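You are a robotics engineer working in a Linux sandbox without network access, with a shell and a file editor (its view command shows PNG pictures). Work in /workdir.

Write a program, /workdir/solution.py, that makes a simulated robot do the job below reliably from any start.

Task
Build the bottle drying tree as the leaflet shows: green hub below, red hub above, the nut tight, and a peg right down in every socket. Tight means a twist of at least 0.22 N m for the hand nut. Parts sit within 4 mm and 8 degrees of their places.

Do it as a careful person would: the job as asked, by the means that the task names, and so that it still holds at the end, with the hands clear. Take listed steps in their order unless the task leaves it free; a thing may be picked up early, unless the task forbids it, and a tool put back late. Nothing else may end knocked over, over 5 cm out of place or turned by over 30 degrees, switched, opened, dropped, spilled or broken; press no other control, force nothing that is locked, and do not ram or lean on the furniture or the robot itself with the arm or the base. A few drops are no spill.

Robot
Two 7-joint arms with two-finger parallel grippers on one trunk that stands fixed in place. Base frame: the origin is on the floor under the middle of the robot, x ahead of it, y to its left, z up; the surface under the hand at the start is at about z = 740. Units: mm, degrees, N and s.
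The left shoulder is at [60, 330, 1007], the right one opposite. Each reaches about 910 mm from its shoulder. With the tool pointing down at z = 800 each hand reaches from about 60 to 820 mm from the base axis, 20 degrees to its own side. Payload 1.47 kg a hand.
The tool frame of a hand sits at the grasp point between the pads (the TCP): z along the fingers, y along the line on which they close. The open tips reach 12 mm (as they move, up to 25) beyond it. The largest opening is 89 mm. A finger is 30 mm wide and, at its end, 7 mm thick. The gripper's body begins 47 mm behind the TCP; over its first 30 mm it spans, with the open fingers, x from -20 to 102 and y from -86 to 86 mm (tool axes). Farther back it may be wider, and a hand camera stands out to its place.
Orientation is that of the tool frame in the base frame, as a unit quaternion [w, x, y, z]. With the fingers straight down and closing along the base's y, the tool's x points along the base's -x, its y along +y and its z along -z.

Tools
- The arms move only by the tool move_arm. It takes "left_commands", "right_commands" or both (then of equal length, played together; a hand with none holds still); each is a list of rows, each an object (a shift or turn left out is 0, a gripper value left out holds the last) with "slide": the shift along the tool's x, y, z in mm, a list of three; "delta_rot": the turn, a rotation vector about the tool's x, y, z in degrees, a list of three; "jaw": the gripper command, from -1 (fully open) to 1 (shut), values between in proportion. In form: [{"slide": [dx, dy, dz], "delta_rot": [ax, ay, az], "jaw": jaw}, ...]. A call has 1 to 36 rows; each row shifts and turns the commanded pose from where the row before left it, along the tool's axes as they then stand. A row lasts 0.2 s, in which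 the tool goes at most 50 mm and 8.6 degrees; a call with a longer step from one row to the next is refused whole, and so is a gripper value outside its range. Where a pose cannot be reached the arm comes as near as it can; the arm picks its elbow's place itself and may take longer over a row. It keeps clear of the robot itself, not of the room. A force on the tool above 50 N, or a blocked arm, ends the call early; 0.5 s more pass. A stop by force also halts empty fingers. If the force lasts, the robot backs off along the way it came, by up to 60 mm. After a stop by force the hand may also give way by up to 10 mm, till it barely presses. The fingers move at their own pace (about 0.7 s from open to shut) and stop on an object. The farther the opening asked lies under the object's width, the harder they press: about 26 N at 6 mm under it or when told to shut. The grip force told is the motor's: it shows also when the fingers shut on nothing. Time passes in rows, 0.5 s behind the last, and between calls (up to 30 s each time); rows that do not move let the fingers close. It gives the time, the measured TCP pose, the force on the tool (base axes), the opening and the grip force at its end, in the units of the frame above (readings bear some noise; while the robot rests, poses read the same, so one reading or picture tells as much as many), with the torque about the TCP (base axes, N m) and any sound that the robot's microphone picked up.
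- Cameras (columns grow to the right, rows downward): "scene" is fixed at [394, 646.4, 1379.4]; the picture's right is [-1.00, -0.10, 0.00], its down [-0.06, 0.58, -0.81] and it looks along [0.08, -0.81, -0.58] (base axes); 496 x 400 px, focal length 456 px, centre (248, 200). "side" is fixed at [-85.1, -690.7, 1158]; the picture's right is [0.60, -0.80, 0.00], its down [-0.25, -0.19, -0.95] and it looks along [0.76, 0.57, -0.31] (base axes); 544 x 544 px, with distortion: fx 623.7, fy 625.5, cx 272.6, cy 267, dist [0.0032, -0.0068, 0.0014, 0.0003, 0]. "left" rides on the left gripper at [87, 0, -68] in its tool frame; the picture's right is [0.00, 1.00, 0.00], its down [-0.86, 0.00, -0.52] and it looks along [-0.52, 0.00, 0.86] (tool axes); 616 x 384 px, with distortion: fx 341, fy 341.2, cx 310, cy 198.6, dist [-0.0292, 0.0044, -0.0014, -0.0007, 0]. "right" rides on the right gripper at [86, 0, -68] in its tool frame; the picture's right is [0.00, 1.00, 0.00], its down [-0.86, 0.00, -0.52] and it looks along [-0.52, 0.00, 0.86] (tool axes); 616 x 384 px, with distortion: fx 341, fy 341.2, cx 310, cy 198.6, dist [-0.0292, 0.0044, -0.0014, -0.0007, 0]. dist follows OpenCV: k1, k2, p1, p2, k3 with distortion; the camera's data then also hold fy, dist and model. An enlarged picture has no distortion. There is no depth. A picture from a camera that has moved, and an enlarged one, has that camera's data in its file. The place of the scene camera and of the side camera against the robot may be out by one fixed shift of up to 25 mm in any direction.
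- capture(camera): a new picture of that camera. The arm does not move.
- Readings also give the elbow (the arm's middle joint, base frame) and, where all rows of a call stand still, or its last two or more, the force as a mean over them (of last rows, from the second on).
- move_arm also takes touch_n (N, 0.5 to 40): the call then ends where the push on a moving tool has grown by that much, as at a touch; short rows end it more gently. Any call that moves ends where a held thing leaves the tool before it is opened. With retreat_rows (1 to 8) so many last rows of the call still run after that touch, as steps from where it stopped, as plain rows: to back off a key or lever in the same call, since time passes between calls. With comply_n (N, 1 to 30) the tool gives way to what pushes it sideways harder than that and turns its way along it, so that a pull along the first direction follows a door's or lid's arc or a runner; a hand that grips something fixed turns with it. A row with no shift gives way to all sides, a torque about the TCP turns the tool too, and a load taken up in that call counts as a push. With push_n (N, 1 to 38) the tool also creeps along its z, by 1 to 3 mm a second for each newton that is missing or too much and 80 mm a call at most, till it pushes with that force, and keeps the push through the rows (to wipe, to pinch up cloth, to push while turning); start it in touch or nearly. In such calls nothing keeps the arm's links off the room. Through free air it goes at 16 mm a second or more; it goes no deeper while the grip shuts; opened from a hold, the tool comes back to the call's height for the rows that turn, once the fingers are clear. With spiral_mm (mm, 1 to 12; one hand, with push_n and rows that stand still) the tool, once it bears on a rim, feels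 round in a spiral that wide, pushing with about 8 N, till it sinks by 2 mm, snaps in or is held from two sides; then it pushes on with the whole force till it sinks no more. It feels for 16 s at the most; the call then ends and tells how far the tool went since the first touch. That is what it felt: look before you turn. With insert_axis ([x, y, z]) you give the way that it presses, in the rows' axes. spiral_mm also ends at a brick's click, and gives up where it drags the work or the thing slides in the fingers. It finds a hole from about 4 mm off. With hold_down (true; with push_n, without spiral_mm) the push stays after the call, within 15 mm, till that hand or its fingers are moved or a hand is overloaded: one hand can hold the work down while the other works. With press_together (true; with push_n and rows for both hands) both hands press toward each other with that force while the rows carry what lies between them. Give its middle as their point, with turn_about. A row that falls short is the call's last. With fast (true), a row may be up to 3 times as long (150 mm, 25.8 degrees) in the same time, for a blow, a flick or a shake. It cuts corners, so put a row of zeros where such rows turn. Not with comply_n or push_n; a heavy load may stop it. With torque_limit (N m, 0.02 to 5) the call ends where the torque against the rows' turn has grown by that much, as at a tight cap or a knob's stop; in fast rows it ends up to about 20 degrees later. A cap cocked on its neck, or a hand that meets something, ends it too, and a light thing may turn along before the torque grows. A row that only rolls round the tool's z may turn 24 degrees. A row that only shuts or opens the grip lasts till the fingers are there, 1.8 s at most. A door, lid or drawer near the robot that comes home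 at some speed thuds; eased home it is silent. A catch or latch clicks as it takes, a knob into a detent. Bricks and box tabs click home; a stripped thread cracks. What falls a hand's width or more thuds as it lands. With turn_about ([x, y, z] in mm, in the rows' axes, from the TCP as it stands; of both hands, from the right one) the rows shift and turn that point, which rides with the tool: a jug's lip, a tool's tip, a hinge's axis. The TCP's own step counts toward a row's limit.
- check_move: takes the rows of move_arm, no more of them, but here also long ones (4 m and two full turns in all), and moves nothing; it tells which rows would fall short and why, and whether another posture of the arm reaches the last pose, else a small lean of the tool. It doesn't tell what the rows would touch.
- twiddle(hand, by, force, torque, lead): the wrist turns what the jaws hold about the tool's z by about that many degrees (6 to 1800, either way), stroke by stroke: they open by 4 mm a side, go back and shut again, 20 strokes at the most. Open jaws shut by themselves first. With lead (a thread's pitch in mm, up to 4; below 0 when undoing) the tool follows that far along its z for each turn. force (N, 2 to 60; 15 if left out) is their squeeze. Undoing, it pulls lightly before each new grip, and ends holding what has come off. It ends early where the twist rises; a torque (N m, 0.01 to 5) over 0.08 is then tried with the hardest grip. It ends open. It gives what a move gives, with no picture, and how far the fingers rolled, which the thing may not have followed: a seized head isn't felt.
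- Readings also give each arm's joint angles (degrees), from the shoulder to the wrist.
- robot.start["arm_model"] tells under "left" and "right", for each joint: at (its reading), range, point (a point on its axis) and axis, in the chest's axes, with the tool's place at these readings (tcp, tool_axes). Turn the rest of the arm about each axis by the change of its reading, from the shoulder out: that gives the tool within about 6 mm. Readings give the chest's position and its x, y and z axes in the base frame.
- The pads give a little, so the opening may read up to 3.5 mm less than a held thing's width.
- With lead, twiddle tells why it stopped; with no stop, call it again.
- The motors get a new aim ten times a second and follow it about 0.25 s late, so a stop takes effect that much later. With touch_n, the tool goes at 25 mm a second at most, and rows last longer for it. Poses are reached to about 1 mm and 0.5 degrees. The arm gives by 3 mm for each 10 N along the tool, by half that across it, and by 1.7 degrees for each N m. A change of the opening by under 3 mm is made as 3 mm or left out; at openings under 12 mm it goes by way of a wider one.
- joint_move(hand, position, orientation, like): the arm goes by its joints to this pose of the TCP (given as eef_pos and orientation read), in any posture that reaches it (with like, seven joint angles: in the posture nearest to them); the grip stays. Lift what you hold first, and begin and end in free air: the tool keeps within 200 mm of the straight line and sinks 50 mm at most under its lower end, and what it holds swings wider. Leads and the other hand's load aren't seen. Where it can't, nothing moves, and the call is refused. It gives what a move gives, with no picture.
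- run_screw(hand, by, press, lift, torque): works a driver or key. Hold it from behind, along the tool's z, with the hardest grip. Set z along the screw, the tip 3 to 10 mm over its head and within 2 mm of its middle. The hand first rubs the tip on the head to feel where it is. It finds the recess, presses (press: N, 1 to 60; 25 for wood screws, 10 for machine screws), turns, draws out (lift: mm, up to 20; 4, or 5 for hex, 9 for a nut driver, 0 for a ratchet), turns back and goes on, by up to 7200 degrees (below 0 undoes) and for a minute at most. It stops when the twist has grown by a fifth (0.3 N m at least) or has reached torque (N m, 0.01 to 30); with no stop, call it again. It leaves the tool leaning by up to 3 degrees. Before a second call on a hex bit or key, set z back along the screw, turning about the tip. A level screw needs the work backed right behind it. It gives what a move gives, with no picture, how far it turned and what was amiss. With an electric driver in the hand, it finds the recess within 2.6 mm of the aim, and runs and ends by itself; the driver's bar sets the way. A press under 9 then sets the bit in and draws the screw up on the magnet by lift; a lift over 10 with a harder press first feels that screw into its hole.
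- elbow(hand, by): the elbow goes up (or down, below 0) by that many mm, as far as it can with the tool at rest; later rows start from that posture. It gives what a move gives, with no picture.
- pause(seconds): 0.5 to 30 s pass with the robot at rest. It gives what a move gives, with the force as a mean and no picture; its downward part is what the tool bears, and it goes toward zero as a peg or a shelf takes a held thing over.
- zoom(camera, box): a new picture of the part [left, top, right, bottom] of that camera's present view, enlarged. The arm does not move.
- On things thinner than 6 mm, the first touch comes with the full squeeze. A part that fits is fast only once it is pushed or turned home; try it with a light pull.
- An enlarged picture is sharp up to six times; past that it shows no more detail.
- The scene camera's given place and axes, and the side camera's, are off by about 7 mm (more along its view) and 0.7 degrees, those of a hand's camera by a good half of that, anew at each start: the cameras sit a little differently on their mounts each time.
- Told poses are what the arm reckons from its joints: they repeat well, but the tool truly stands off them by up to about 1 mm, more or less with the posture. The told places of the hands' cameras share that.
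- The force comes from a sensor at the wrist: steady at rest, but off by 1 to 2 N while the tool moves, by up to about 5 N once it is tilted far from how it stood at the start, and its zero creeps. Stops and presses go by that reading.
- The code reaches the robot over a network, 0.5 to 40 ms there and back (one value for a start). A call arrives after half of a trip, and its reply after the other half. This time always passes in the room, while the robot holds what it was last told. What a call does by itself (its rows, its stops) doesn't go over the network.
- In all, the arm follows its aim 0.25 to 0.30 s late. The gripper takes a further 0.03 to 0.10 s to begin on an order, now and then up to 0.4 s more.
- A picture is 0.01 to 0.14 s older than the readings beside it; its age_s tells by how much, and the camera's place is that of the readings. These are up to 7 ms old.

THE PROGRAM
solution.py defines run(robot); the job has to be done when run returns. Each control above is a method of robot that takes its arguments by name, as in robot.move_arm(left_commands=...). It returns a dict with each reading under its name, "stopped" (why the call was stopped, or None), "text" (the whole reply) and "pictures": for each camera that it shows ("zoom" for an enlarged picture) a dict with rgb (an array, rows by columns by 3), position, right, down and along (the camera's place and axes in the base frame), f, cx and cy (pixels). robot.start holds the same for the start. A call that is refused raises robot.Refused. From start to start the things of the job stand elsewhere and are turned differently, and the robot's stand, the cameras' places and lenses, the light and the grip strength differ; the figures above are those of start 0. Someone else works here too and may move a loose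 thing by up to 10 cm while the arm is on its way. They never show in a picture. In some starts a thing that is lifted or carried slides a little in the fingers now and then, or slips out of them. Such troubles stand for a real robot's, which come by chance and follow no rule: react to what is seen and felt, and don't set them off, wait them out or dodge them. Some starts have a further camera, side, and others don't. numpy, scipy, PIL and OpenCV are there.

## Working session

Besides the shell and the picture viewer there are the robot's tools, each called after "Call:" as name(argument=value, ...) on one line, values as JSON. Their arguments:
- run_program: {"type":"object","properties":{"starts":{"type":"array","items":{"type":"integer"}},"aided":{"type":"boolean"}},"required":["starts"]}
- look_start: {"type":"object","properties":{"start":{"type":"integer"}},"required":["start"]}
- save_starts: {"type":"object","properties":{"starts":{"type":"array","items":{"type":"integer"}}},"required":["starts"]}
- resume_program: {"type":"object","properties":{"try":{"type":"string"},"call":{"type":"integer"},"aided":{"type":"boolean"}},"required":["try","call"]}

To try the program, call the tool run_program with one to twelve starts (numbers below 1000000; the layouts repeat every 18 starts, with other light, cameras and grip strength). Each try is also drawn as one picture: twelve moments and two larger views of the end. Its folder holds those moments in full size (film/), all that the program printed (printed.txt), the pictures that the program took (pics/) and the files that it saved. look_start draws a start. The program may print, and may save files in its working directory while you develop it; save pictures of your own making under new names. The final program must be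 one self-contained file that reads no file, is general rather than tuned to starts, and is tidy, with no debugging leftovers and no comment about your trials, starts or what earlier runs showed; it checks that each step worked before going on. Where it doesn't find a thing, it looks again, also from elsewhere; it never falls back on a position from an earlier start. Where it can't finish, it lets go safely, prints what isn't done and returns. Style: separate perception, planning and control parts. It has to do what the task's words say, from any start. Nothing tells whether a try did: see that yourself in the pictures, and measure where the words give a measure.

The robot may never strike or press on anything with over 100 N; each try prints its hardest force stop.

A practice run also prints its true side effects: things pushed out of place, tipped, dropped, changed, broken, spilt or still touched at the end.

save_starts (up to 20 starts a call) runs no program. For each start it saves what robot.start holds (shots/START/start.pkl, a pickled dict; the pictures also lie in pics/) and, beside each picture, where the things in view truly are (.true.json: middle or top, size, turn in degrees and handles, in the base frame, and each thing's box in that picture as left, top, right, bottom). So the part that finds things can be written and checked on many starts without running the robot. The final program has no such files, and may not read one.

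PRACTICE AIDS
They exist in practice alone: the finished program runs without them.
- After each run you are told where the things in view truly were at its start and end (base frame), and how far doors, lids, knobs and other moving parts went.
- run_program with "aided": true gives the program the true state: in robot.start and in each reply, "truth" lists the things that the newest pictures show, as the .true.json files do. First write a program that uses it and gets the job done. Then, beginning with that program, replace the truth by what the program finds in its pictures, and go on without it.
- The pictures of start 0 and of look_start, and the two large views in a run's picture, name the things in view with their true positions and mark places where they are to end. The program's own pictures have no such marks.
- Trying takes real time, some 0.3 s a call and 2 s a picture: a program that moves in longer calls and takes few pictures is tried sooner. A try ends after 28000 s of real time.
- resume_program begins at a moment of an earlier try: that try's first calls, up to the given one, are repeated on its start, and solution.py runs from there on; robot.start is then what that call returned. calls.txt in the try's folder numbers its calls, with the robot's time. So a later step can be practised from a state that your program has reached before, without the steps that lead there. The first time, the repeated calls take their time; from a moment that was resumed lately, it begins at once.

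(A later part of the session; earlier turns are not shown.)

```bash
cd /workdir && cat src/35_bench.py src/40_plan.py src/45_errands.py
```

```text
class Bench:
    """What is believed of the table and of the things on it."""

    def __init__(self):
        self.things, self.outline = [], None

    def planes(self):
        """Until the table has been looked over, all up to above the tallest part counts as taken."""
        return [(Z, TABLE_Z + 225)] if self.outline is None else [(Z, TABLE_Z), wall_behind(self.outline)]

    def all(self, kind):
        return [thing for thing in self.things if thing.kind is kind]

    def one(self, kind):
        return next(iter(self.all(kind)), None)

    def riding_on(self, holder):
        return [thing for thing in self.things if thing.holder is holder]

    def loose(self, kind):
        return [thing for thing in self.all(kind) if thing.holder in [None] + self.all(BLOCK)]

    def lose(self, part):
        part.put(part.pose)
        part.astray = True

    def balls(self, without=()):
        things = [thing for thing in self.things if thing not in without and not thing.astray]
        return np.vstack([thing.balls() for thing in things] + [np.zeros((0, 4))])

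    def seat_on_post(self, kind):
        return Seat(kind, shift(SEAT_Z[kind.name] * Z), self.one(DISH), STUD_Z - SEAT_Z[kind.name])

    def seats_for_pegs(self, holder):
        if holder.kind is BLOCK:
            return [Seat(PEG, hole, holder, HOLE_DEPTH) for hole in BLOCK_HOLES]
        return [Seat(PEG, mouth @ shift(-SOCKET_DEPTH * Z), holder, SOCKET_DEPTH) for mouth in holder.kind.mouths]

    def occupant(self, seat):
        riders = [thing for thing in self.riding_on(seat.holder) if thing.kind is seat.kind]
        return next((thing for thing in riders if length((inverse(seat.local) @ thing.local)[:2, 3]) < 8), None)

    def empty_holes(self, holders=(BLOCK,)):
        seats = [seat for thing in self.things if thing.kind in holders for seat in self.seats_for_pegs(thing)]
        return [seat for seat in seats if not self.occupant(seat)]

    def empty_seats_near(self, part):
        """The seats into which the part may have got from where it was last, the nearest first."""
        seats = self.empty_holes((BLOCK, GREEN_HUB, RED_HUB)) if part.kind is PEG else [self.seat_on_post(part.kind)]
        away = [length((seat.pose - part.pose)[:2, 3]) for seat in seats]
        return [seats[i] for i in np.argsort(away) if away[i] < 120]

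    def inset(self, spot):
        """How far the spot lies inside the table's edge; below 0 also behind the leaflet's foot."""
        inset = cv2.pointPolygonTest(self.outline, tuple(map(float, spot[:2])), True)
        for leaflet in self.all(LEAFLET):
            back, across, _ = place(inverse(leaflet.pose), spot)
            inset = min(inset, max(-back, abs(across) - LEAFLET_WIDTH / 2))
        return inset

    def free_spots(self, without):
        """Places on the table with room all round, nearest to the robot's middle first."""
        spots = np.transpose(grid(np.arange(300, 700, 40.0), np.arange(-400, 440, 40.0), [TABLE_Z]))
        balls = self.balls(without)
        balls[:, 2] = TABLE_Z
        room = np.minimum(distances(spots, balls), [self.inset(spot) for spot in spots])
        order = np.argsort(length(spots[:, :2] - [420, 0]) - 3 * np.minimum(room, 80))
        return spots[order][room[order] > 50]


# ======================================================================================
# Planning: postures, clearances, routes and paths
# ======================================================================================

EASY_POSTURE = np.array([0, -20, 0, 120, 0, 80, 0.0])


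class Kinematics:
    """One arm's joints; every method works on many postures at once."""

    def __init__(self, model, chest):
        self.at = np.array(model["at"], float)
        self.points, self.axes = place(chest, model["point"]), unit(rotate(chest, model["axis"]))
        self.tool = chest @ frame(Rotation.from_matrix(np.transpose(model["tool_axes"])).as_matrix(), model["tcp"])
        low, high = np.transpose(model["range"])
        self.low = np.maximum(low + 12, [-140, -100, -130, 28, -150, -70, -180])
        self.high = np.minimum(high - 12, [140, 100, 130, 162, 150, 135, 180])
        self.shoulder = self.points[0]

    def forward(self, joints):
        """Tool poses, and a point on and the direction of each joint's axis."""
        angles = np.radians(np.atleast_2d(joints) - self.at)[..., None, None]
        axes, origin = np.tile(np.eye(3), (len(angles), 1, 1)), np.zeros((len(angles), 3))
        points, directions = [], []
        for i in range(7):
            points.append(axes @ self.points[i] + origin)
            directions.append(axes @ self.axes[i])
            cross = np.cross(np.eye(3), self.axes[i])
            axes = axes @ (np.eye(3) + np.sin(angles[:, i]) * cross + (1 - np.cos(angles[:, i])) * (cross @ cross))
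            origin = points[-1] - axes @ self.points[i]
        return frame(axes, origin) @ self.tool, np.stack(points, 1), np.stack(directions, 1)

    def slopes(self, joints):
        tools, points, directions = self.forward(joints)
        return tools, np.concatenate([np.cross(directions, tools[:, None, :3, 3] - points) / 300, directions], 2)

    def solve(self, targets, joints, rounds=30):
        """Postures near the given ones that reach the targets, and which of them do."""
        joints, active = np.array(joints, float), np.arange(len(targets))
        for _ in range(rounds):
            tools, slopes = self.slopes(joints[active])
            error = np.c_[(targets[active, :3, 3] - tools[:, :3, 3]) / 300,
                          np.radians(turn_of(targets[active] @ inverse(tools)))]
            short = np.abs(error).max(1) > 1e-3
            active, error, slopes = active[short], error[short], slopes[short]
            if not len(active):
                break
            stiffness = np.swapaxes(slopes, 1, 2) @ slopes + 2e-3 * np.eye(6)
            step = np.degrees(slopes @ np.linalg.solve(stiffness, error[..., None]))[..., 0]
            joints[active] += step * np.minimum(1, 20 / (np.abs(step[:, :6]).max(1, keepdims=True) + 1e-9))
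            joints[:, :6] = np.clip(joints[:, :6], self.low[:6], self.high[:6])
        return joints, ~np.isin(np.arange(len(targets)), active)

    def first_guess(self, targets, swivel):
        wrists = place(targets, [0, 0, -250.0]) - self.shoulder
        joints = np.tile(EASY_POSTURE, (len(targets), 1))
        joints[:, 0] = np.sign(self.axes[0, 2]) * np.degrees(np.arctan2(wrists[:, 1], wrists[:, 0])) - swivel
        joints[:, 1:3] = 10, swivel
        tools, _, directions = self.forward(joints)
        rest = inverse(tools) @ targets
        roll = np.degrees(np.arctan2(rest[:, 1, 0] - rest[:, 0, 1], rest[:, 0, 0] + rest[:, 1, 1]))
        joints[:, 6] = roll * np.sign(np.sum(directions[:, 6] * tools[:, :3, 2], 1))
        return joints

    def strain(self, joints):
        """Grows toward joint limits, a stretched arm and a twisted posture."""
        room = np.minimum(joints - self.low, self.high - joints)
        weakest = np.linalg.svd(self.slopes(joints)[1], compute_uv=False)[:, -1]
        return (np.sum(np.maximum(0, 1 - room / 25) ** 2, 1) + 2 * np.maximum(0, 1 - weakest / 0.25) ** 2
                + (joints[:, 2] / 120) ** 2 + (joints[:, 4] / 150) ** 2 + np.where(room.min(1) < 0, np.inf, 0))

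    def link_balls(self, joints):
        """Centres of balls along the arm, from the flange to the shoulder, and their radii."""
        tools, points, directions = self.forward(joints)
        wrist, elbow = points[:, 4], points[:, 3]
        forearm = directions[:, 4] * np.sum((elbow - wrist) * directions[:, 4], 1, keepdims=True)
        centres = [place(tools, [0, 0, -200.0]), place(tools, [0, 0, -255.0]), wrist, wrist + 0.2 * forearm,
                   wrist + 0.4 * forearm, wrist + 0.6 * forearm, (wrist + 0.6 * forearm + elbow) / 2, elbow,
                   (2 * elbow + points[:, 0]) / 3, (elbow + 2 * points[:, 0]) / 3]
        return tools, np.stack(centres, 1), np.array([50, 55, 65, 60, 55, 60, 75, 80, 70, 70.0])


def distances(points, balls):
    """Distances from points (any leading shape) to the nearest of the balls."""
    if not len(balls):
        return np.full(points.shape[:-1], np.inf)
    flat, centres = points.reshape(-1, 3), balls[:, :3]
    squares = np.sum(flat ** 2, 1)[:, None] - 2 * flat @ centres.T + np.sum(centres ** 2, 1)
    return (np.sqrt(np.maximum(squares, 0)) - balls[:, 3]).min(1).reshape(points.shape[:-1])


class Obstacles:
    """What an arm has to keep clear of: balls, planes (normal, offset) and its own foot."""

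    def __init__(self, balls, planes=(), foot=np.zeros((0, 4))):
        self.balls, self.planes, self.foot = balls, list(planes), foot

    def above_planes(self, points):
        heights = [points @ normal - offset for normal, offset in self.planes]
        return np.min(heights + [np.full(points.shape[:-1], np.inf)], 0)

    def ball_clearance(self, centres, radii):
        return (np.minimum(distances(centres, self.balls), self.above_planes(centres)) - radii).min(-1)

    def hand_clearance(self, tools, opening):
        """The hand's distance from everything at each tool pose; it is exact up to 50 mm."""
        boxes, balls = hand_boxes(opening), np.vstack([self.balls, self.foot])
        corners = np.vstack([box.corners() * [1, side, 1] for box in boxes for side in (1, -1)])
        clearance = np.minimum(self.above_planes(place(tools, corners)).min(1), 50.0)
        local = place(inverse(tools), balls[:, :3])
        local[..., 1] = np.abs(local[..., 1])
        outside = np.maximum(corners.min(0) - local, local - corners.max(0)).max(2) - balls[:, 3]
        which, near = np.nonzero(outside < 50)
        local = local[which, near]
        gaps = [length(np.maximum(0, np.maximum(box.low - local, local - box.high))) for box in boxes]
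        np.minimum.at(clearance, which, np.min(gaps, 0) - balls[near, 3])
        return clearance

    def clearance(self, kinematics, joints, opening, load=None):
        """Clearance of arm, hand and load (balls in the tool's frame) in each posture."""
        tools, centres, radii = kinematics.link_balls(joints)
        hand = place(tools, [[0, 0, 0], [90, 0, -85], [0, 0, -100.0]])
        folded = length(hand[:, :, None] - centres[:, None, 4:]).min((1, 2)) - 110
        gaps = [self.hand_clearance(tools, opening), self.ball_clearance(centres, radii + 10), folded,
                (distances(centres[:, :4], self.foot) - radii[:4]).min(1)]
        if load is not None:
            carried = place(tools, load[:, :3])
            gaps += [self.ball_clearance(carried, load[:, 3]), (distances(carried, self.foot) - load[:, 3]).min(1)]
        return np.min(gaps, 0)


def rate_routes(kinematics, routes, opening, obstacles, load=None, margin=1.5):
    """Costs of routes (any array of lists of tool poses) and the posture in which to enter each.

    A route is entered from free air at its first pose, with the load; its last pose is the tightest.
    """
    costs, entries = np.full(routes.shape[:-3], np.inf), np.zeros(routes.shape[:-3] + (7,))
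    routes = routes.reshape((-1,) + routes.shape[-3:])
    chosen = np.flatnonzero(length(place(routes, [0, 0, -250.0]) - kinematics.shoulder).max(1) < 735)
    chosen = chosen[obstacles.hand_clearance(routes[chosen, -1], opening) > margin]
    if not len(chosen):
        return costs, entries
    joints = np.vstack([kinematics.first_guess(routes[chosen, -1], swivel) for swivel in (0, -55, 55)])
    chosen = np.tile(chosen, 3)
    worst = np.zeros(len(chosen))
    for stop in reversed(range(routes.shape[1])):
        joints, reached = kinematics.solve(routes[chosen, stop], joints)
        if stop == routes.shape[1] - 1:
            joints[:, 6] = wrap(joints[:, 6])
        clearance = obstacles.clearance(kinematics, joints, opening, None if stop else load)
        worst = np.maximum(worst, kinematics.strain(joints) + 1.5 * np.maximum(0, 1 - clearance / 15) ** 2)
        keep = reached & np.isfinite(worst) & (clearance > (margin if stop else 6))
        chosen, joints, worst = chosen[keep], joints[keep], worst[keep]
        if not len(chosen):
            break
    for i in np.argsort(-worst):
        costs.flat[chosen[i]], entries.reshape(-1, 7)[chosen[i]] = worst[i], joints[i]
    return costs, entries


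def joint_paths(kinematics, start, goal, opening, obstacles, load=None):
    """Yields lists of postures that lead from start to goal through free air, short ones first."""
    ends = np.array([start, goal])
    end_points = kinematics.forward(ends)[0][:, :3, 3]
    end_gaps = obstacles.clearance(kinematics, ends, opening, load)

    def clear(joints):
        away = length(kinematics.forward(joints)[0][:, None, :3, 3] - end_points)
        needed = np.minimum(30, (np.minimum(end_gaps, 20) - 3 + 0.12 * away).min(1))
        return obstacles.clearance(kinematics, joints, opening, load) >= needed

    def free(a, b):
        steps = np.linspace(a, b, 5 + int(np.abs((b - a) * [1, 1, 1, 1, 0.7, 0.7, 0.3]).sum() / 3))
        return clear(steps[2::5]).all() and clear(steps).all()

    if free(start, goal):
        yield [goal]
    random = np.random.default_rng(0)
    for count in (1, 2, 2):
        share = np.sort(random.uniform(-0.2, 1.2, (80, count, 1)).clip(0, 1), 1)
        vias = start + share * (goal - start) + random.normal(0, 12, (80, count, 7)) * random.random((80, 1, 1))
        vias = vias.reshape(-1, 7)
        raised = kinematics.forward(vias)[0]
        inward = (kinematics.shoulder + [330, 0, 0] - raised[:, :3, 3]) * [1, 1, 0]
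        raised[:, :3, 3] += inward * random.uniform(0, 0.5, (len(vias), 1))
        raised[:, 2, 3] += random.uniform(20, np.maximum(60, TABLE_Z + 420 - raised[:, 2, 3]))
        vias = np.clip(kinematics.solve(raised, vias, 10)[0], kinematics.low, kinematics.high)
        vias = vias.reshape(80, count, 7)[clear(vias).reshape(80, count).all(1)]
        paths = [[start, *via, goal] for via in vias]
        for path in sorted(paths, key=lambda p: length(np.diff(p, axis=0)).sum())[:40]:
            if all(free(a, b) for a, b in zip(path, path[1:])):
                yield path[1:]


# ======================================================================================
# Planning: grips, and which arm takes which part where
# ======================================================================================


def grips(height, azimuths, tilts, depth):
    """Tool poses in a part's frame: the pads' point at depth lies on the part's axis at height.

    A positive tilt raises the camera's side of the hand.
    """
    azimuths, tilts = grid(azimuths, tilts)
    return shift(height * Z) @ spin(Z, azimuths) @ FINGERS_DOWN @ spin(Y, tilts) @ shift(-depth * Z)


# The post has to pass the gripper's body, the nut is turned about the tool's z,
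# and a peg must not hide its own tip from the camera.
QUARTER = np.arange(0, 90, 22.5)
FITTING_GRIPS = {GREEN_HUB: grips(58, QUARTER, [-42, -48], 10), SPACER: grips(31, QUARTER, [-36, -44], 10),
                 RED_HUB: grips(57, QUARTER, [0, -15, -30, -45], 10), NUT: grips(14, [0], [0], 14),
                 PEG: grips(98, [0], [-60, -45, -30, -15, 0, 15, 30, 65], 10)}
SHIFTING_GRIPS = {GREEN_HUB: grips(57, QUARTER, [-45, -25, 0, 25], 10), SPACER: grips(31, QUARTER, [-45, -25, 0, 25], 10),
                  RED_HUB: grips(57, QUARTER, [-45, -25, 0, 25], 10), NUT: grips(16, [0], [-40, -25, -12, 0, 12, 25], 18),
                  PEG: grips(98, [0], [-90, -75, -60, -30, 0, 30, 75, 90], 10)}


def twins(kind):
    """The turns about its own axis that leave a part looking the same."""
    return spin(Z, np.arange(0, 360, 20.0 if kind is PEG else kind.period))


def backed_off(tools, distance):
    return tools @ shift(-distance * Z)


def opening_for(kind):
    return kind.width + 18


LOOK_DISTANCE, LEAVE_DISTANCE, LIFT, HOVER = 80.0, 60.0, 60.0, 18.0


def way_out(part):
    return Z if part.holder is None else part.pose[:3, 2]


def pick_routes(part, holds):
    """Routes [hold, twin]: look, come near, lift, grip."""
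    tools = part.pose @ twins(part.kind)[None] @ holds[:, None]
    lifted = shift(LIFT * way_out(part)) @ tools
    return np.stack([backed_off(tools, LOOK_DISTANCE), backed_off(tools, 30), lifted, tools], 2)


def put_routes(seat, holds):
    """Routes [hold, twin]: hover, half way in, leave, home."""
    tools = twins(seat.kind)[None] @ holds[:, None]
    above, half_way, home = (seat.pose @ shift(h * Z) @ tools for h in (seat.depth + HOVER, seat.depth / 2, 0))
    return np.stack([above, half_way, backed_off(home, LEAVE_DISTANCE), home], 2)


def press_routes(peg):
    """Routes that bring the shut finger tips up to a peg's end."""
    holds = grips(PEG_LENGTH, np.arange(0, 360, 20.0), [0], tip_reach(0))
    return np.stack([peg.pose @ shift(gap * Z) @ holds for gap in (35, 7)], 1)


@dataclass
class Errand:
    """An arm takes a part by a hold that also serves to put it in a seat."""
    cost: float
    arm: object = None
    part: Thing = None
    hold: np.ndarray = None
    seat: Seat = None


def plan_errands(arms, obstacles_for, parts, seats, holds):
    """The cheapest errand for each seat (rows) and part (columns); obstacles_for(arm, without) gives obstacles."""
    table = [[Errand(np.inf) for _ in parts] for _ in seats]
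    opening = opening_for(seats[0].kind)
    leaning = (angle_between(holds[:, :3, 2], -Z) / 100) ** 2
    for arm in arms:
        picks = [rate_routes(arm.kinematics, pick_routes(part, holds), opening, obstacles_for(arm, []))[0].min(1)
                 for part in parts]
        usable = np.flatnonzero(np.isfinite(picks).any(0))
        for row, seat in zip(table, seats if len(usable) else []):
            puts = rate_routes(arm.kinematics, put_routes(seat, holds[usable]), opening,
                               obstacles_for(arm, parts if len(parts) == 1 else []))[0].min(1)
            for i, part in enumerate(parts):
                costs = (picks[i] + leaning)[usable] + puts + length(part.pose[:3, 3] - arm.kinematics.shoulder) / 1000
                if costs.min() < row[i].cost:
                    row[i] = Errand(costs.min(), arm, part, holds[usable[costs.argmin()]], seat)
    return table


def share_out(table):
    """One errand for each seat, each with a part of its own, at the least cost in all."""
    rows, columns = linear_sum_assignment([[min(errand.cost, 100.0) for errand in row] for row in table])
    return [table[i][j] for i, j in zip(rows, columns)]
```

```bash
cd /workdir && cat src/50_control.py src/55_crew.py
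```

```text
# ======================================================================================
# Control: one arm's motions and pictures
# ======================================================================================


class Setback(Exception):
    """A step did not work out; the message tells what was seen or felt."""


class NoWay(Setback):
    """A move could not be planned, or the robot would not make it."""


class Link:
    """The robot, with its newest readings."""

    def __init__(self, robot):
        self.robot, self.readings = robot, robot.start

    def call(self, control, **arguments):
        try:
            reply = getattr(self.robot, control)(**arguments)
        except self.robot.Refused as refusal:
            raise NoWay(f"{control} was refused: {refusal}") from refusal
        if "left_eef_pos" in reply:
            self.readings = reply
        return reply


def rows_between(start, goal, step, degrees=6.0):
    """Rows of move_arm for a straight way."""
    way, twist = goal[:3, 3] - start[:3, 3], turn_of(inverse(start) @ goal)
    count = max(1, math.ceil(max(length(way) / step, length(twist) / degrees)))
    return [{"slide": rotate(inverse(start @ turn(twist * i / count)), way / count).tolist(),
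             "delta_rot": (twist / count).tolist()} for i in range(count)]


STILL = {"slide": [0, 0, 0]}


class Arm:
    """An arm with its gripper and camera."""

    def __init__(self, link, side):
        self.link, self.side = link, side
        start = link.robot.start
        chest = frame(np.transpose(start["chest axes"]), start["chest position"])
        self.kinematics = Kinematics(start["arm_model"][side], chest)
        self.correction = np.eye(4)
        self.rest()
        self.lens = self.look()
        self.told_mount = inverse(self.pose) @ self.lens.told

    def reading(self, name):
        return np.array(self.link.readings[f"{self.side}_{name}"], float)

    @property
    def pose(self):
        return frame(Rotation.from_quat(np.roll(self.reading("orientation"), -1)).as_matrix(), self.reading("eef_pos"))

    @property
    def joints(self):
        return self.reading("joint angles")

    @property
    def opening(self):
        return float(self.reading("opening"))

    @property
    def grips_something(self):
        return self.opening > 4 and self.reading("finger_force") > 5

    @property
    def mount(self):
        """The camera's pose in the tool's frame."""
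        return self.told_mount @ self.correction

    def rest(self):
        """Lets the arm come to rest; gives the force on the tool."""
        self.link.call("pause", seconds=0.5)
        return self.reading("mean force")

    def run_rows(self, rows, **options):
        """Gives the reason why the arm stopped early, or None."""
        for first in range(0, len(rows), 36):
            reply = self.link.call("move_arm", **{f"{self.side}_commands": rows[first:first + 36]}, **options)
            if reply["stopped"]:
                return reply["stopped"]
        return None

    def line_to(self, goal, step=20.0, **options):
        return self.run_rows(rows_between(self.pose, goal, step), **options)

    def feel_to(self, goal, limit=6.0):
        """Goes straight to the goal by a way that ought to be free, and stops at a touch."""
        start = self.pose
        stopped = self.line_to(goal, 5.0, touch_n=limit)
        if stopped and "force" in stopped:
            self.line_to(start, 5.0)
        if stopped:
            raise Setback(stopped)

    def settle_on(self, goal, step=15.0, within=0.4):
        """Goes straight to the goal through free air and trims what the arm falls short by."""
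        for _ in range(4):
            stopped = self.run_rows(rows_between(self.pose, goal, step) + [STILL])
            rest = inverse(self.pose) @ goal
            miss = max(length(rest[:3, 3]), length(turn_of(rest)))
            if stopped or miss < within:
                break
        if stopped or miss > 2.0:
            raise Setback(f"the {self.side} hand stayed {miss:.1f} off its aim ({stopped})")

    def swing_to(self, joints):
        """Goes to a posture by the joints, in pieces short enough to keep to the planned way."""
        start = self.joints
        pieces = math.ceil(np.max(np.abs(joints - start) / [50, 50, 70, 50, 70, 70, 170]) + 1e-6)
        for posture in np.linspace(start, joints, pieces + 1)[1:]:
            tool = self.kinematics.forward(posture)[0][0]
            reply = self.link.call("joint_move", hand=self.side, position=tool[:3, 3].tolist(), like=posture.tolist(),
                                   orientation=np.roll(Rotation.from_matrix(tool[:3, :3]).as_quat(), 1).tolist())
            if reply["stopped"]:
                raise Setback(f"the {self.side} arm was stopped: {reply['stopped']}")

    def twiddle(self, angle, torque, lead):
        return self.link.call("twiddle", hand=self.side, by=angle, force=25, torque=torque, lead=lead)["stopped"]

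    def try_twist(self, torque):
        """Turns what the fingers hold in small steps till it resists with that torque; gives the most that was felt."""
        self.rest()
        idle, most = self.reading("moment"), 0.0
        for _ in range(45):
            self.run_rows([{"delta_rot": [0, 0, 0.8]}, STILL, STILL])
            most = max(most, (idle - self.reading("moment")) @ self.pose[:3, 2])
            if most >= torque:
                break
        return most

    def open_to(self, opening):
        self.run_rows([{"jaw": float(np.clip(1 - 2 * opening / FULL_OPENING, -1, 1))}])

    def shut(self):
        self.open_to(0.0)

    def view_from(self, picture):
        view = View(picture, self.correction)
        view.blockers.append((fingers_shape(self.opening), self.pose))
        return view

    def look(self):
        return self.view_from(self.link.call("capture", camera=self.side)["pictures"][self.side])

    def sees(self, points):
        """The share of the points that the camera has in its picture."""
        return self.lens.contains(self.lens.project(points, self.pose @ self.mount)[0]).mean()

    def zoom_on(self, points, border=8.0):
        """An enlarged view of the points, with a border (mm) round them."""
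        pixels, depths = self.lens.project(points, self.pose @ self.mount)
        border, size = border * self.lens.f / np.median(depths), self.lens.size
        low, high = np.clip(pixels.min(0) - border, 0, size), np.clip(pixels.max(0) + border, 0, size)
        half = size / 2 * np.clip(np.max((high - low) / size), 1 / 6, 0.95)
        middle = np.clip((low + high) / 2, half, size - half)
        box = np.r_[middle - half, middle + half].round(1).tolist()
        return self.view_from(self.link.call("zoom", camera=self.side, box=box)["pictures"]["zoom"])


LOOKOUT_Z = TABLE_Z + 390
LOOKOUTS = [(320, 400, 0), (420, 190, 0), (280, 180, -20), (400, 430, 20), (410, 300, -25)]


class Crew:
    """Both arms at the bench; takes them from place to place through free air."""

    def __init__(self, robot, bench):
        link = Link(robot)
        self.arms, self.bench = [Arm(link, "left"), Arm(link, "right")], bench

    def other(self, arm):
        return self.arms[arm is self.arms[0]]

    def held_by(self, arm):
        return next(iter(self.bench.riding_on(arm)), None)

    def note_losses(self):
        for arm in filter(self.held_by, self.arms):
            arm.rest()
            if not arm.grips_something:
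                self.bench.lose(self.held_by(arm))

    def load(self, arm):
        part = self.held_by(arm)
        return part and part.balls(part.local)

    def obstacles(self, arm, without=()):
        other = self.other(arm)
        _, centres, radii = other.kinematics.link_balls(other.joints)
        balls = [self.bench.balls([*without, self.held_by(arm)]), np.c_[centres[0], radii],
                 balls_at(place(other.pose, [20, 0, -70.0]), 110)]
        return Obstacles(np.vstack(balls), self.bench.planes(), column(70, -260, 0, 5, shift(arm.kinematics.shoulder)))

    def travel(self, arm, posture):
        for refused in range(4):
            paths = joint_paths(arm.kinematics, arm.joints, posture, arm.opening, self.obstacles(arm), self.load(arm))
            path = next(itertools.islice(paths, refused, None), None)
            if path is None:
                return False
            try:
                for step in path:
                    arm.swing_to(step)
            except NoWay:
                continue
            arm.rest()
            return True
        return False

    def enter(self, arm, routes, opening, extra_cost=0.0):
        """Takes the arm to the first pose of the best of the routes; gives that route's number."""
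        costs, postures = rate_routes(arm.kinematics, routes, opening, self.obstacles(arm), self.load(arm))
        costs = costs + extra_cost + length(postures - arm.joints) / 800
        for best in np.argsort(costs)[:3]:
            if np.isfinite(costs[best]) and self.travel(arm, postures[best]):
                return best
        raise NoWay(f"there is no clear way for the {arm.side} arm")

    def go_to_lookout(self, arm, number=0):
        """The first lookout is also where an arm waits, clear of the work and of the other arm."""
        (x, y, yaw), side = LOOKOUTS[number], np.sign(arm.kinematics.shoulder[1])
        tool = upright(x, side * y, LOOKOUT_Z, side * yaw) @ FINGERS_DOWN
        if length(arm.pose[:3, 3] - tool[:3, 3]) > 15 or length(turn_of(inverse(tool) @ arm.pose)) > 5:
            self.enter(arm, tool[None, None], arm.opening)
        if not self.held_by(arm) and arm.opening < FULL_OPENING - 5:
            arm.open_to(FULL_OPENING)

    def stand_back(self):
        for arm in sorted(self.arms, key=lambda arm: -arm.pose[1, 3] * arm.kinematics.shoulder[1]):
            self.go_to_lookout(arm)

    def viewpoints(self, point, ranges, slants, arms=None, across=np.zeros(3)):
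        """Aims a camera at the point from each range in turn, each time from another side; yields its arm.

        slants are the angles from the upright to choose from; across is a direction not to look along.
        """
        azimuths, slants = grid(np.arange(0, 360, 20.0), slants)
        aims = shift(point) @ spin(Z, azimuths) @ spin(X, 180 - slants)
        costs = 4 * (aims[:, :3, 2] @ across) ** 4
        for distance in ranges:
            arm, chosen = self.aim(arms or self.arms, aims @ shift(-distance * Z), costs)
            costs += 6 * np.exp(-length(turn_of(inverse(aims[chosen]) @ aims)) / 45)
            yield arm

    def aim(self, arms, cameras, costs):
        """Brings the camera of the handiest arm to one of those poses; gives the arm and the pose's number."""
        middle = cameras[:, :3, 3].mean(0)
        for arm in sorted(arms, key=lambda arm: (bool(self.held_by(arm)), length(arm.pose[:3, 3] - middle))):
            with suppress(NoWay):
                self.go_to_lookout(self.other(arm))
                return arm, self.enter(arm, (cameras @ inverse(arm.mount))[:, None], arm.opening, costs)
        raise NoWay("no camera can be brought to look there")
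```

```bash
cd /workdir && cat src/60_scout.py src/70_hands.py
```

```text
# ======================================================================================
# Perception with the arms: looking the table over, and measuring things from close by
# ======================================================================================

KIT = {DISH: 1, BLOCK: 2, GREEN_HUB: 1, RED_HUB: 1, SPACER: 1, NUT: 1}


class Scout:
    """Keeps what is believed of the bench true to what the hand cameras show."""

    def __init__(self, crew):
        self.crew, self.bench, self.calibrated = crew, crew.bench, set()

    def close_up(self, arm, thing, border):
        """An enlarged view of a thing, which knows what else stands in the line of sight."""
        view = arm.zoom_on(thing.balls()[:, :3], border + thing.kind.balls[:, 3].max())
        view.blockers += [(other.kind.shape, other.pose) for other in self.bench.things
                          if other is not thing and not other.astray]
        return view

    def sight(self, arm, thing, reach=20.0):
        """The pose of a thing that stands upright within reach mm of where it is believed to, or None."""
        if arm.sees(thing.balls()[:, :3]) < 0.7:
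            return None
        kind, (height, lean) = thing.kind, (1, 0.2) if arm in self.calibrated else (20, 3)
        guess = Guess(thing.pose, [reach, reach, height, lean, lean, 0.1 if kind is DISH else kind.period / 2])
        pose, support = locate([self.close_up(arm, thing, reach)], kind.shape, guess, 1.0 if kind.width < 50 else 2.0)
        return pose if support > GOOD_SUPPORT else None

    def survey(self):
        """Finds all that stands on the table, from more lookouts for as long as something is missing."""
        self.crew.stand_back()
        charts, found = [], []
        for number, arm in itertools.product(range(len(LOOKOUTS)), self.crew.arms):
            with suppress(NoWay):
                self.crew.go_to_lookout(arm, number)
            charts.append(Chart(arm.look()))
            for kind in KIT:
                self.find_in(charts[-1], arm, kind, found)
            if len(charts) >= 4 and not self.bench.one(LEAFLET):
                self.map_surroundings(charts)
            if self.bench.one(LEAFLET) and not self.missing(found):
                break
        self.crew.stand_back()
        for part in [thing for thing in self.bench.things if thing.astray]:
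            self.track_down(part)
        if self.missing(found):
            raise Setback("not found on the table: " + ", ".join(kind.name for kind in self.missing(found)))

    def track_down(self, part):
        for seat in self.bench.empty_seats_near(part):
            if self.height_in(part, seat, 1) is not None:
                return self.crew.stand_back()
        raise Setback(f"the {part.kind.name} is nowhere to be found")

    def missing(self, found):
        return [kind for kind, count in KIT.items()
                if sum(thing in found or thing.holder is not None for thing in self.bench.all(kind)) < count]

    def map_surroundings(self, charts):
        self.bench.outline, pose = table_outline(charts), find_leaflet(charts)
        if pose is not None:
            self.bench.things.append(Thing(LEAFLET, pose))

    def find_in(self, chart, arm, kind, found):
        """Takes a close look at each patch of the kind's colour, and adds what it proves to be to found."""
        for spot in chart.spots(kind) if kind in self.missing(found) else []:
            taken = any(length(spot - thing.pose[:3, 3]) < thing.kind.width / 2 + 10 for thing in found)
            if taken or kind not in self.missing(found):
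                continue
            known = [thing for thing in self.bench.all(kind) if thing not in found]
            thing = min(known, key=lambda t: length(t.pose[:3, 3] - spot), default=None) or Thing(kind, shift(spot))
            before = thing.pose
            thing.put(upright(*spot, yaw_of(before)))
            pose = self.sight(arm, thing, 20 + kind.width / 8)
            thing.put(before if pose is None else upright(*pose[:2, 3], TABLE_Z, yaw_of(pose)))
            if pose is not None:
                found.append(thing)
                thing.astray = False
                if not known:
                    self.bench.things += [thing] + [Thing(k, local, thing) for k, local in COMES_WITH.get(kind, [])]

    def calibrate(self, arm):
        """Finds how the camera sits on the hand, by looking at a hub from several sides."""
        hub = min(self.bench.all(GREEN_HUB) + self.bench.all(RED_HUB),
                  key=lambda thing: length(thing.pose[:3, 3] - arm.kinematics.shoulder))
        sightings = []
        for _ in self.crew.viewpoints(place(hub.pose, 35 * Z), [260] + 5 * [170], [5, 30, 50], arms=[arm]):
            pose = self.sight(arm, hub)
            if pose is None:
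                raise Setback(f"the {hub.kind.name} is not where it was")
            camera = arm.pose @ arm.mount
            sightings.append((camera, inverse(camera) @ pose))
        correction, disagreement = solve_mount(sightings)
        if disagreement > 2.0:
            raise Setback(f"the views of the {hub.kind.name} disagree by {disagreement:.1f} mm")
        arm.correction = correction
        self.calibrated.add(arm)

    def inspect_tree(self):
        """Tells from close by how the square post, and so the whole tree, is turned."""
        dish, red_hub = self.bench.one(DISH), self.bench.one(RED_HUB)
        top = red_hub if red_hub.holder is dish else self.bench.one(POST)
        for arm in self.crew.viewpoints(place(dish.pose, SHOULDER_Z * Z), 3 * [200], [30, 45]):
            pose = self.sight(arm, top)
            if pose is not None:
                pose = pose @ inverse(top.local)
                dish.put(upright(*pose[:2, 3], TABLE_Z, yaw_of(pose)))
                return
        raise Setback(f"the {top.kind.name} does not show where the dish stands")

    def confirm(self, arm, part, within=8.0):
        """Measures a part anew; it has to be close to where it was believed to be."""
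        span = [2, 2, 0.5, 4, 4, 0.1] if part.kind is PEG else [8, 8, 0.5, 0.1, 0.1, 10]
        pose, support = locate([self.close_up(arm, part, 10.0)], part.kind.shape, Guess(part.pose, span))
        if support < GOOD_SUPPORT or np.max(length(part.balls(pose) - part.balls())) > within:
            raise Setback(f"the {part.kind.name} is not where it was")
        part.put(pose, part.holder)

    def pinpoint(self, arm, thing):
        """Measures a thing from both sides of the held part, and moves what it rides on to match."""
        views, middle = [], arm.pose
        for aside in (-28, 28):
            arm.feel_to(middle @ shift(aside * Y))
            arm.rest()
            views.append(self.close_up(arm, thing, 8.0))
        pose, support = locate(views, thing.kind.shape, Guess(thing.pose, [6, 6, 1, 0.1, 0.1, 6]))
        if support < GOOD_SUPPORT:
            raise Setback(f"the {thing.kind.name} is not where it was")
        tree = thing.holder
        if tree:
            tree.put(pose @ inverse(thing.local) if thing.kind is POST else shift((pose - thing.pose)[:3, 3]) @ tree.pose)
        thing.put(pose, tree)

    def gauge(self, arm, part):
        """Measures how a part lies in the fingers, where it can slide, tip and roll between the pads."""
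        arm.rest()
        if not arm.grips_something:
            raise Setback(f"the {part.kind.name} is no longer between the fingers")
        hold = inverse(part.local)
        pads = upright(0, 0, place(hold, 10 * Z)[2], yaw_of(hold @ spin(Z, 90)))
        guess = Guess(part.pose, [1.5, 12, 12, 20, 1.5, 0.1 if part.kind is PEG else 30], pads)
        pose, support = locate([self.close_up(arm, part, 14.0)], part.kind.shape, guess)
        if support < GOOD_SUPPORT:
            raise Setback(f"the {part.kind.name} does not show in the fingers as it was gripped")
        part.put(pose, arm)

    def height_in(self, part, seat, tries=3):
        """How far the part stands over the bottom of the seat, seen from the side; None if it does not show there."""
        before, kind = (part.local, part.holder), part.kind
        span = [1.5, 1.5, 25, 2, 2, 0.1] if kind is PEG else [1.5, 1.5, 15, 0.5, 0.5, kind.period / 2]
        middle = place(seat.pose, 0.6 * kind.height * Z)
        for arm in self.crew.viewpoints(middle, tries * [200], [25, 45, 65], across=seat.pose[:3, 2]):
            part.local, part.holder = seat.local, seat.holder
            pose, support = locate([self.close_up(arm, part, 25.0)], kind.shape, Guess(seat.pose, span))
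            if support > GOOD_SUPPORT:
                part.put(pose, seat.holder)
                part.astray = False
                return seat.height_of(part)
            part.local, part.holder = before
        return None


# ======================================================================================
# Control: taking parts and fitting them
# ======================================================================================

TIGHT, TIGHTENING_TORQUE = 0.22, 0.3
GIVE = 0.2


class Fitter:
    """The handling steps. One that fails backs the hand out the way it came, and raises a Setback."""

    def __init__(self, crew, scout):
        self.crew, self.scout, self.bench = crew, scout, crew.bench

    def pick(self, errand, lift=LIFT):
        arm, part, opening = errand.arm, errand.part, opening_for(errand.part.kind)
        arm.open_to(opening)
        hold = twins(part.kind)[self.crew.enter(arm, pick_routes(part, errand.hold[None])[0], opening)] @ errand.hold
        outside = arm.pose
        try:
            for short in (30, 0):
                self.scout.confirm(arm, part)
                arm.feel_to(backed_off(part.pose @ hold, short))
                arm.rest()
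            self.scout.confirm(arm, part, 3.0)
            arm.shut()
            if abs(arm.opening - part.kind.width) > 6:
                raise Setback(f"the fingers shut to {arm.opening:.0f} mm on the {part.kind.name}")
            in_hand = inverse(arm.pose) @ part.pose
            arm.feel_to(shift(lift * way_out(part)) @ arm.pose, 15)
        except Setback:
            arm.open_to(opening)
            arm.line_to(outside, 10)
            self.bench.lose(part)
            raise
        part.local, part.holder = in_hand, arm

    def hover(self, arm, part, seat):
        """Brings the held part over its seat, and turns the seat to the twin that suits the arm."""
        routes = put_routes(seat, inverse(part.local)[None])[0]
        seat.local = seat.local @ twins(part.kind)[self.crew.enter(arm, routes, opening_for(part.kind))]

    def line_up(self, arm, part, seat, landmark):
        """Sets the held part just over the way into its seat, by what the camera shows of both."""
        self.scout.gauge(arm, part)
        self.hover(arm, part, seat)
        self.scout.gauge(arm, part)
        self.scout.pinpoint(arm, landmark)
        arm.feel_to(seat.tool_for(part, seat.depth + HOVER / 2))
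        self.scout.gauge(arm, part)
        arm.settle_on(seat.tool_for(part, seat.depth + 3))

    def feed(self, arm, part, seat, height, idle, limit, step=1.0):
        """Moves the part down to that height over its seat, giving way to side forces, or till it meets limit N.

        idle is the force on the tool in free air. Gives the height reached.
        """
        for _ in range(12):
            force, now = rotate(inverse(seat.pose), arm.rest() - idle), seat.height_of(part)
            down = min(now - height, 8 * step)
            if down < 0 or force[2] > limit - 1.5 or not arm.grips_something:
                break
            way = np.r_[GIVE * force[:2] * (length(force[:2]) > 1.5), -down]
            stopped = arm.line_to(shift(rotate(seat.pose, way)) @ arm.pose, step, touch_n=limit - force[2])
            if seat.height_of(part) > now - 1.0 if stopped else down < 8 * step:
                break
        arm.rest()
        if not arm.grips_something:
            self.let_go(arm, part, seat)
            self.bench.lose(part)
            raise Setback(f"the {part.kind.name} slipped out of the fingers")
        return seat.height_of(part)

    def withdraw(self, arm, part, seat, why):
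        arm.line_to(shift((seat.depth + HOVER - seat.height_of(part)) * seat.pose[:3, 2]) @ arm.pose, 5)
        raise Setback(why)

    def let_go(self, arm, part, seat):
        arm.open_to(opening_for(part.kind))
        part.local, part.holder = seat.local, seat.holder
        arm.line_to(backed_off(arm.pose, LEAVE_DISTANCE), 10)
        arm.rest()

    def lower(self, arm, part, seat, idle):
        """Takes the part the rest of the way down and leaves it there."""
        self.feed(arm, part, seat, 5, idle, 9, 5.0)
        height = self.feed(arm, part, seat, -6, idle, 4)
        if height > 4:
            self.scout.gauge(arm, part)
            height = seat.height_of(part)
        if height > 4:
            self.withdraw(arm, part, seat, f"the {part.kind.name} stuck {height:.0f} mm over its place")
        self.let_go(arm, part, seat)

    def set_down(self, arm, part, seat):
        """Puts the held part on the table, or a peg in a hole of a block."""
        if seat.holder is None:
            self.scout.gauge(arm, part)
            self.hover(arm, part, seat)
            self.scout.gauge(arm, part)
            arm.feel_to(seat.tool_for(part, 5))
        else:
            self.line_up(arm, part, seat, seat.holder)
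        self.lower(arm, part, seat, arm.rest())

    def slide_on(self, arm, part, seat):
        """Threads a hub or the spacer on the square post, turning it to and fro where it catches."""
        idle, shoulder = arm.rest(), seat.depth - (STUD_Z - SHOULDER_Z)
        for twist in (3, -6, 9, -12, 15, -18, 9):
            if self.feed(arm, part, seat, shoulder - 12, idle, 5) < shoulder - 8:
                return self.lower(arm, part, seat, idle)
            arm.line_to(part.pose @ shift(Z) @ spin(Z, twist) @ inverse(part.local))
        self.withdraw(arm, part, seat, f"the {part.kind.name} did not go on the post")

    def screw_on(self, arm, nut, seat):
        """Sets the nut on the stud, runs it down, and feels that it is tight."""
        if self.feed(arm, nut, seat, seat.depth - 8, arm.rest(), 3) > seat.depth - 2:
            self.withdraw(arm, nut, seat, "the nut did not go on the stud")
        for _ in range(5):
            if arm.twiddle(1800, TIGHTENING_TORQUE, THREAD_PITCH):
                break
        arm.shut()
        torque = arm.try_twist(TIGHTENING_TORQUE - 0.03)
        self.let_go(arm, nut, seat)
        if torque < TIGHT:
            raise Setback(f"the nut gives way at {torque:.2f} N m")

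    def plug_in(self, arm, peg, seat):
        idle = arm.rest()
        if self.feed(arm, peg, seat, seat.depth - 4, idle, 3) > seat.depth - 1:
            self.withdraw(arm, peg, seat, "the peg met the socket's rim")
        self.feed(arm, peg, seat, -7, idle, 22, 1.5)
        self.let_go(arm, peg, seat)

    def press_home(self, peg, seat):
        """Pushes on the peg's end with the shut finger tips."""
        routes = press_routes(peg)
        arm = min(self.crew.arms, key=lambda arm: rate_routes(arm.kinematics, routes, 0, self.crew.obstacles(arm))[0].min())
        arm.shut()
        route = routes[self.crew.enter(arm, routes, 0)]
        arm.feel_to(route[-1])
        arm.line_to(shift(-(seat.height_of(peg) + 20) * seat.pose[:3, 2]) @ arm.pose, 1.5, touch_n=32)
        arm.line_to(route[0], 10)
```

```bash
cd /workdir && cat src/80_task.py; cat dev/dbg.py dev/once.py dev/lg.sh dev/show.py dev/rec.py
```

```text
# ======================================================================================
# The job
# ======================================================================================

ATTEMPTS = 6
HOME_WITHIN = 2.0


class Job:
    """The leaflet's steps, in their order."""

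    def __init__(self, robot):
        self.bench = Bench()
        self.crew = Crew(robot, self.bench)
        self.scout = Scout(self.crew)
        self.fitter = Fitter(self.crew, self.scout)
        self.done = []

    def steps(self):
        steps = [(f"the {kind.name} on the post", self.stack, kind) for kind in (GREEN_HUB, SPACER, RED_HUB)]
        steps.append(("the nut tight", self.stack, NUT))
        return steps + [(f"peg {n} in the {hub.name}", self.add_peg, hub) for hub in (GREEN_HUB, RED_HUB) for n in "1234"]

    def errands(self, parts, seats, holds):
        return plan_errands(self.crew.arms, self.crew.obstacles, parts, seats, holds)

    def take_stock(self):
        """Looks at everything anew, and frees the hands."""
        self.crew.note_losses()
        if len(self.scout.calibrated) < 2:
            self.scout.survey()
        for arm in self.crew.arms:
            if arm not in self.scout.calibrated:
                self.scout.calibrate(arm)
        self.scout.survey()
        self.scout.inspect_tree()
        self.free_hands()

    def stops_for(self, part):
        """Places where a part may be put by."""
        if part.kind is PEG:
            return self.bench.empty_holes()
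        return [Seat(part.kind, shift(spot), None, 0.0) for spot in self.bench.free_spots([part])[:12]]

    def free_hands(self):
        for arm in filter(self.crew.held_by, self.crew.arms):
            part = self.crew.held_by(arm)
            self.scout.gauge(arm, part)
            stops = self.stops_for(part)
            routes = np.array([put_routes(stop, inverse(part.local)[None])[0] for stop in stops])
            costs = rate_routes(arm.kinematics, routes, opening_for(part.kind), self.crew.obstacles(arm))[0].min(1)
            self.fitter.set_down(arm, part, stops[np.argmin(costs + 0.1 * np.arange(len(stops)))])
            self.crew.stand_back()

    def fetch(self, kind, seats, wanted):
        """Takes a part of that kind in hand for one of the first few (wanted) seats."""
        for _ in range(4):
            parts = self.bench.loose(kind)
            errands = share_out(self.errands(parts, seats, FITTING_GRIPS[kind]))
            errands = [errand for errand in errands if errand.seat in seats[:wanted]]
            if errands:
                errand = max(errands, key=lambda errand: errand.cost)
                self.fitter.pick(errand)
                return errand
            self.bring_near(parts, seats[:wanted])
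        raise Setback(f"no hand can take the {kind.name} so as to fit it")

    def bring_near(self, parts, seats):
        """Moves a part to a place from which a hand can take it to one of the seats."""
        kind = parts[0].kind
        for stop in self.stops_for(parts[0]):
            errand = share_out(self.errands(parts, [stop], SHIFTING_GRIPS[kind]))[0]
            if errand.arm and any(row[0].arm for row in self.errands([stop], seats, FITTING_GRIPS[kind])):
                self.fitter.pick(errand)
                self.fitter.set_down(errand.arm, errand.part, stop)
                self.crew.stand_back()
                return
        raise Setback(f"no hand can get at the {kind.name}")

    def check(self, part, seat):
        """Counts the part as done if the camera shows it right down in its seat."""
        height = self.scout.height_in(part, seat)
        if height is None:
            self.bench.lose(part)
            raise Setback(f"the {part.kind.name} does not show in its place")
        if height > HOME_WITHIN:
            raise Setback(f"the {part.kind.name} stands {height:.0f} mm too high")
        self.done.append(part)

    def stack(self, kind):
        part, seat = self.bench.one(kind), self.bench.seat_on_post(kind)
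        if self.bench.occupant(seat):
            errand = self.errands([part], [seat], FITTING_GRIPS[kind])[0][0]
            if errand.arm is None:
                raise Setback(f"no hand can get at the {kind.name}")
            self.fitter.pick(errand, 0.0)
        else:
            errand = self.fetch(kind, [seat], 1)
            self.fitter.line_up(errand.arm, part, seat, self.bench.one(RED_HUB if kind is NUT else POST))
        (self.fitter.screw_on if kind is NUT else self.fitter.slide_on)(errand.arm, part, seat)
        self.check(part, seat)

    def open_sockets(self, kind):
        return [seat for seat in self.bench.seats_for_pegs(self.bench.one(kind))
                if self.bench.occupant(seat) not in self.done]

    def add_peg(self, kind):
        now, later = self.open_sockets(kind), self.open_sockets(RED_HUB) if kind is GREEN_HUB else []
        seat = next(filter(self.bench.occupant, now), None)
        if seat:
            self.fitter.press_home(self.bench.occupant(seat), seat)
        else:
            errand = self.fetch(PEG, now + later, len(now))
            seat = errand.seat
            self.fitter.line_up(errand.arm, errand.part, seat, seat.holder)
            self.fitter.plug_in(errand.arm, errand.part, seat)
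        self.check(self.bench.occupant(seat), seat)

    def carry_out(self):
        """Gives the names of the steps that could not be done."""
        steps, up_to_date, setbacks = self.steps(), False, 0
        while len(self.done) < len(steps) and setbacks < ATTEMPTS:
            name, action, kind = steps[len(self.done)]
            try:
                if not up_to_date:
                    self.take_stock()
                self.crew.stand_back()
                action(kind)
                up_to_date, setbacks = True, 0
            except Setback as setback:
                print(f"Setback with {name}: {setback}")
                up_to_date, setbacks = False, setbacks + 1
        return [name for name, _, _ in steps[len(self.done):]]

    def leave(self):
        """Puts by what is still held, and takes the hands clear."""
        for action in (self.crew.note_losses, self.free_hands, self.crew.stand_back):
            try:
                action()
            except Setback as setback:
                print(f"Setback on leaving: {setback}")


def run(robot):
    job = Job(robot)
    undone = job.carry_out()
    job.leave()
    print("Not done: " + "; ".join(undone) if undone else "The drying tree is built.")

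# ---------------- debugging (development only) ----------------
import pickle, time, os, traceback
np.set_printoptions(precision=2,suppress=True,linewidth=200)
def six(T): return np.r_[T[:3,3],turn_of(T)]
_SPENT={}; _N=[0]; _CALLS=[0]; _TRUTH={}; _T0=time.time()
def log(*a):
    with open('log.txt','a') as f: print('[%d]'%_CALLS[0],*a,file=f)
_call=Link.call
def _counted(self,control,**k):
    _CALLS[0]+=1
    t=time.time()
    try: r=_call(self,control,**k); _SPENT[control]=_SPENT.get(control,0)+time.time()-t
    except NoWay as e: log('REFUSED',e); raise
    if r.get('stopped'): log('      stop:',control,'touch' if 'changed by as much' in r['stopped'] else r['stopped'][:200])
    if control=='twiddle': log('      twiddle',r.get('fingers rolled'),r.get('strokes'),r[k['hand']+'_eef_pos'])
    for key in r:
        if 'sound' in key or 'heard' in key: log('      SOUND',key,r[key])
    if control=='move_arm':
        for s in('left','right'):
            if k.get(s+'_commands',[{}])[0].get('delta_rot')==[0,0,0.8]: log('      moment',r[s+'_moment'],r[s+'_opening'])
    if control=='zoom':
        os.makedirs('zoom',exist_ok=True)
    if control in('zoom','capture'): _TRUTH['now']=r.get('truth')
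    return r
Link.call=_counted
_fit=fit_shape; _quiet=[0]
def _show(views,shape,pose,sup,guess=None,pivot=np.eye(4),span=None):
    name=next(k.name for k in (GREEN_HUB,RED_HUB,SPACER,NUT,PEG,BLOCK,DISH,POST,LEAFLET) if k.shape is shape)
    os.makedirs('fit',exist_ok=True); _N[0]+=1
    for j,v in enumerate(views):
        im=(255*(v.rgb/255)**0.7).astype('u1')
        for p in v.edges_of(shape,pose)[1]: cv2.circle(im,(int(p[0]*16),int(p[1]*16)),14,(0,255,255),-1,cv2.LINE_AA,4)
        cv2.putText(im,'%d [%d] %s %.2f'%(_N[0],_CALLS[0],name,sup),(5,20),0,0.7,(255,255,255),2)
        cv2.imwrite('fit/%03d_%d_%s.jpg'%(_N[0],j,name.replace(' ','')),im[...,::-1],[1,80])
    with open('fits.pkl','ab') as f: pickle.dump(dict(n=_N[0],call=_CALLS[0],name=name,pose=pose,sup=sup,guess=guess,pivot=pivot,span=span,opening=views[-1].opening,cams=[v.pose for v in views],tool=views[-1].blockers[0][1],blockers=[(next((k.name for k in (GREEN_HUB,RED_HUB,SPACER,NUT,PEG,BLOCK,DISH,POST,LEAFLET) if k.shape is s),None),p) for s,p in views[-1].blockers]),f)
    log('   fit',_N[0],name,'sup %.2f'%sup,'at',pose[:3,3],'yaw %.1f op %.1f'%(yaw_of(pose),views[-1].opening),*(['d',six(inverse(guess@pivot)@pose@pivot)] if guess is not None else []))
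_loc=locate
def locate(views,shape,guess,*a):
    pose,sup=_loc(views,shape,guess,*a); _show(views,shape,pose,sup,guess.pose,guess.pivot,guess.span); return pose,sup
_vf=Arm.view_from
def _v(self,p):
    v=_vf(self,p); v.opening=self.opening; return v
Arm.view_from=_v
def _name(x):
    if isinstance(x,Arm): return x.side
    if isinstance(x,Thing): return '%s%s'%(x.kind.name,x.pose[:3,3].round())
    if isinstance(x,Kind): return x.name
    if isinstance(x,Errand): return 'errand(%.2f %s %s tilt %.0f)'%(x.cost,x.arm.side,_name(x.part),np.degrees(np.arctan2(x.hold[2,0],-x.hold[2,2])))
    if isinstance(x,(int,float)): return '%.2f'%x
    if isinstance(x,np.ndarray) and x.shape==(4,4): return str(six(x))
    if isinstance(x,tuple): return ' '.join(map(_name,x))
    return ''
def _trace(owner,names):
    for n in names.split():
        def w(f,n):
            def g(*a,**k):
                if n!='feed': log('>',n,*map(_name,a))
                r=f(*a,**k)
                if n=='feed': log('   feed to %.1f -> %.1f'%(a[4],r),'F',rotate(inverse(a[3].pose),a[1].reading('mean force')-a[5]),'off',six(inverse(a[3].pose)@a[2].pose))
                elif r is not None: log('<',n,_name(r))
                return r
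            return g
        if owner is None: globals()[n]=w(globals()[n],n)
        elif hasattr(owner,n): setattr(owner,n,w(getattr(owner,n),n))
_trace(None,'solve_mount'); _trace(Scout,'survey calibrate inspect_tree height_in track_down look_for'); _trace(Fitter,'pick set_down slide_on screw_on line_up plug_in feed press_home')
_trace(Arm,'try_twist')
_si=Setback.__init__
def _s(self,*a): _si(self,*a); log('SETBACK',*a)
Setback.__init__=_s
_run=run
def run(robot):
    try: _run(robot)
    finally: log('real time %.0f'%(time.time()-_T0),{k:round(v) for k,v in _SPENT.items()},'cpu',time.process_time(),time.strftime('%H:%M:%S'))
ATTEMPTS=3
#!/bin/bash
# lg.sh run from to
awk -v a=$2 -v b=$3 '{n=substr($1,2)+0; if(n>=a&&n<=b) print}' /workdir/runs/$1*/log.txt | tr -s ' ' | cut -c1-${4:-150}
import sys,glob
sys.path.insert(0,'/workdir/dev')
from mont import mont
from PIL import Image
d=glob.glob('/workdir/runs/'+sys.argv[1]+'*')[0]
F=[f for n in sys.argv[2].split(',') for f in sorted(glob.glob(d+'/fit/%03d_*'%int(n)))]
mont([Image.open(f) for f in F],'/tmp/m.png',min(len(F),3),float(sys.argv[3]) if len(sys.argv)>3 else 0.8)
from layouts import *
from PIL import Image
KN={k.name:k for k in (GREEN_HUB,RED_HUB,SPACER,NUT,PEG,BLOCK,DISH,POST,LEAFLET)}
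def fits(run):
    d=glob.glob('/workdir/runs/'+run+'*')[0]; out=[]
    with open(d+'/fits.pkl','rb') as f:
        while True:
            try: out.append(dict(pickle.load(f),dir=d))
            except EOFError: return out
def views_of(r):
    F=sorted((int(os.path.basename(f).split('_')[0]),f) for f in glob.glob(r['dir']+'/pics/*zoom*.png'))
    C=[int(l.split()[0]) for l in open(r['dir']+'/calls.txt') if l.split()[-1]=='zoom']
    assert len(C)==len(F),(len(C),len(F))
    F=[f for n,(_,f) in zip(C,F) if n<=r['call']][-len(r['cams']):]; V=[]
    for f,c in zip(F,r['cams']):
        j=json.load(open(f[:-4]+'.json')); j['rgb']=np.array(Image.open(f).convert('RGB'))
        v=View(j); v.pose=c
        tool=c@inverse(r['cams'][-1])@r['tool']
        k=KN[r['name']]; held=length(place(inverse(r['tool'])@r['pose'],k.balls[:,:3])).min()<25 and r['pose'][2,3]>750
        op=r.get('opening', (k.width-1 if held else k.width+18 if k.width<50 else 89))
        v.blockers=[(fingers_shape(op),tool)]+[(KN[n].shape,p) for n,p in r['blockers'] if n]
        V.append(v)
    return V
```

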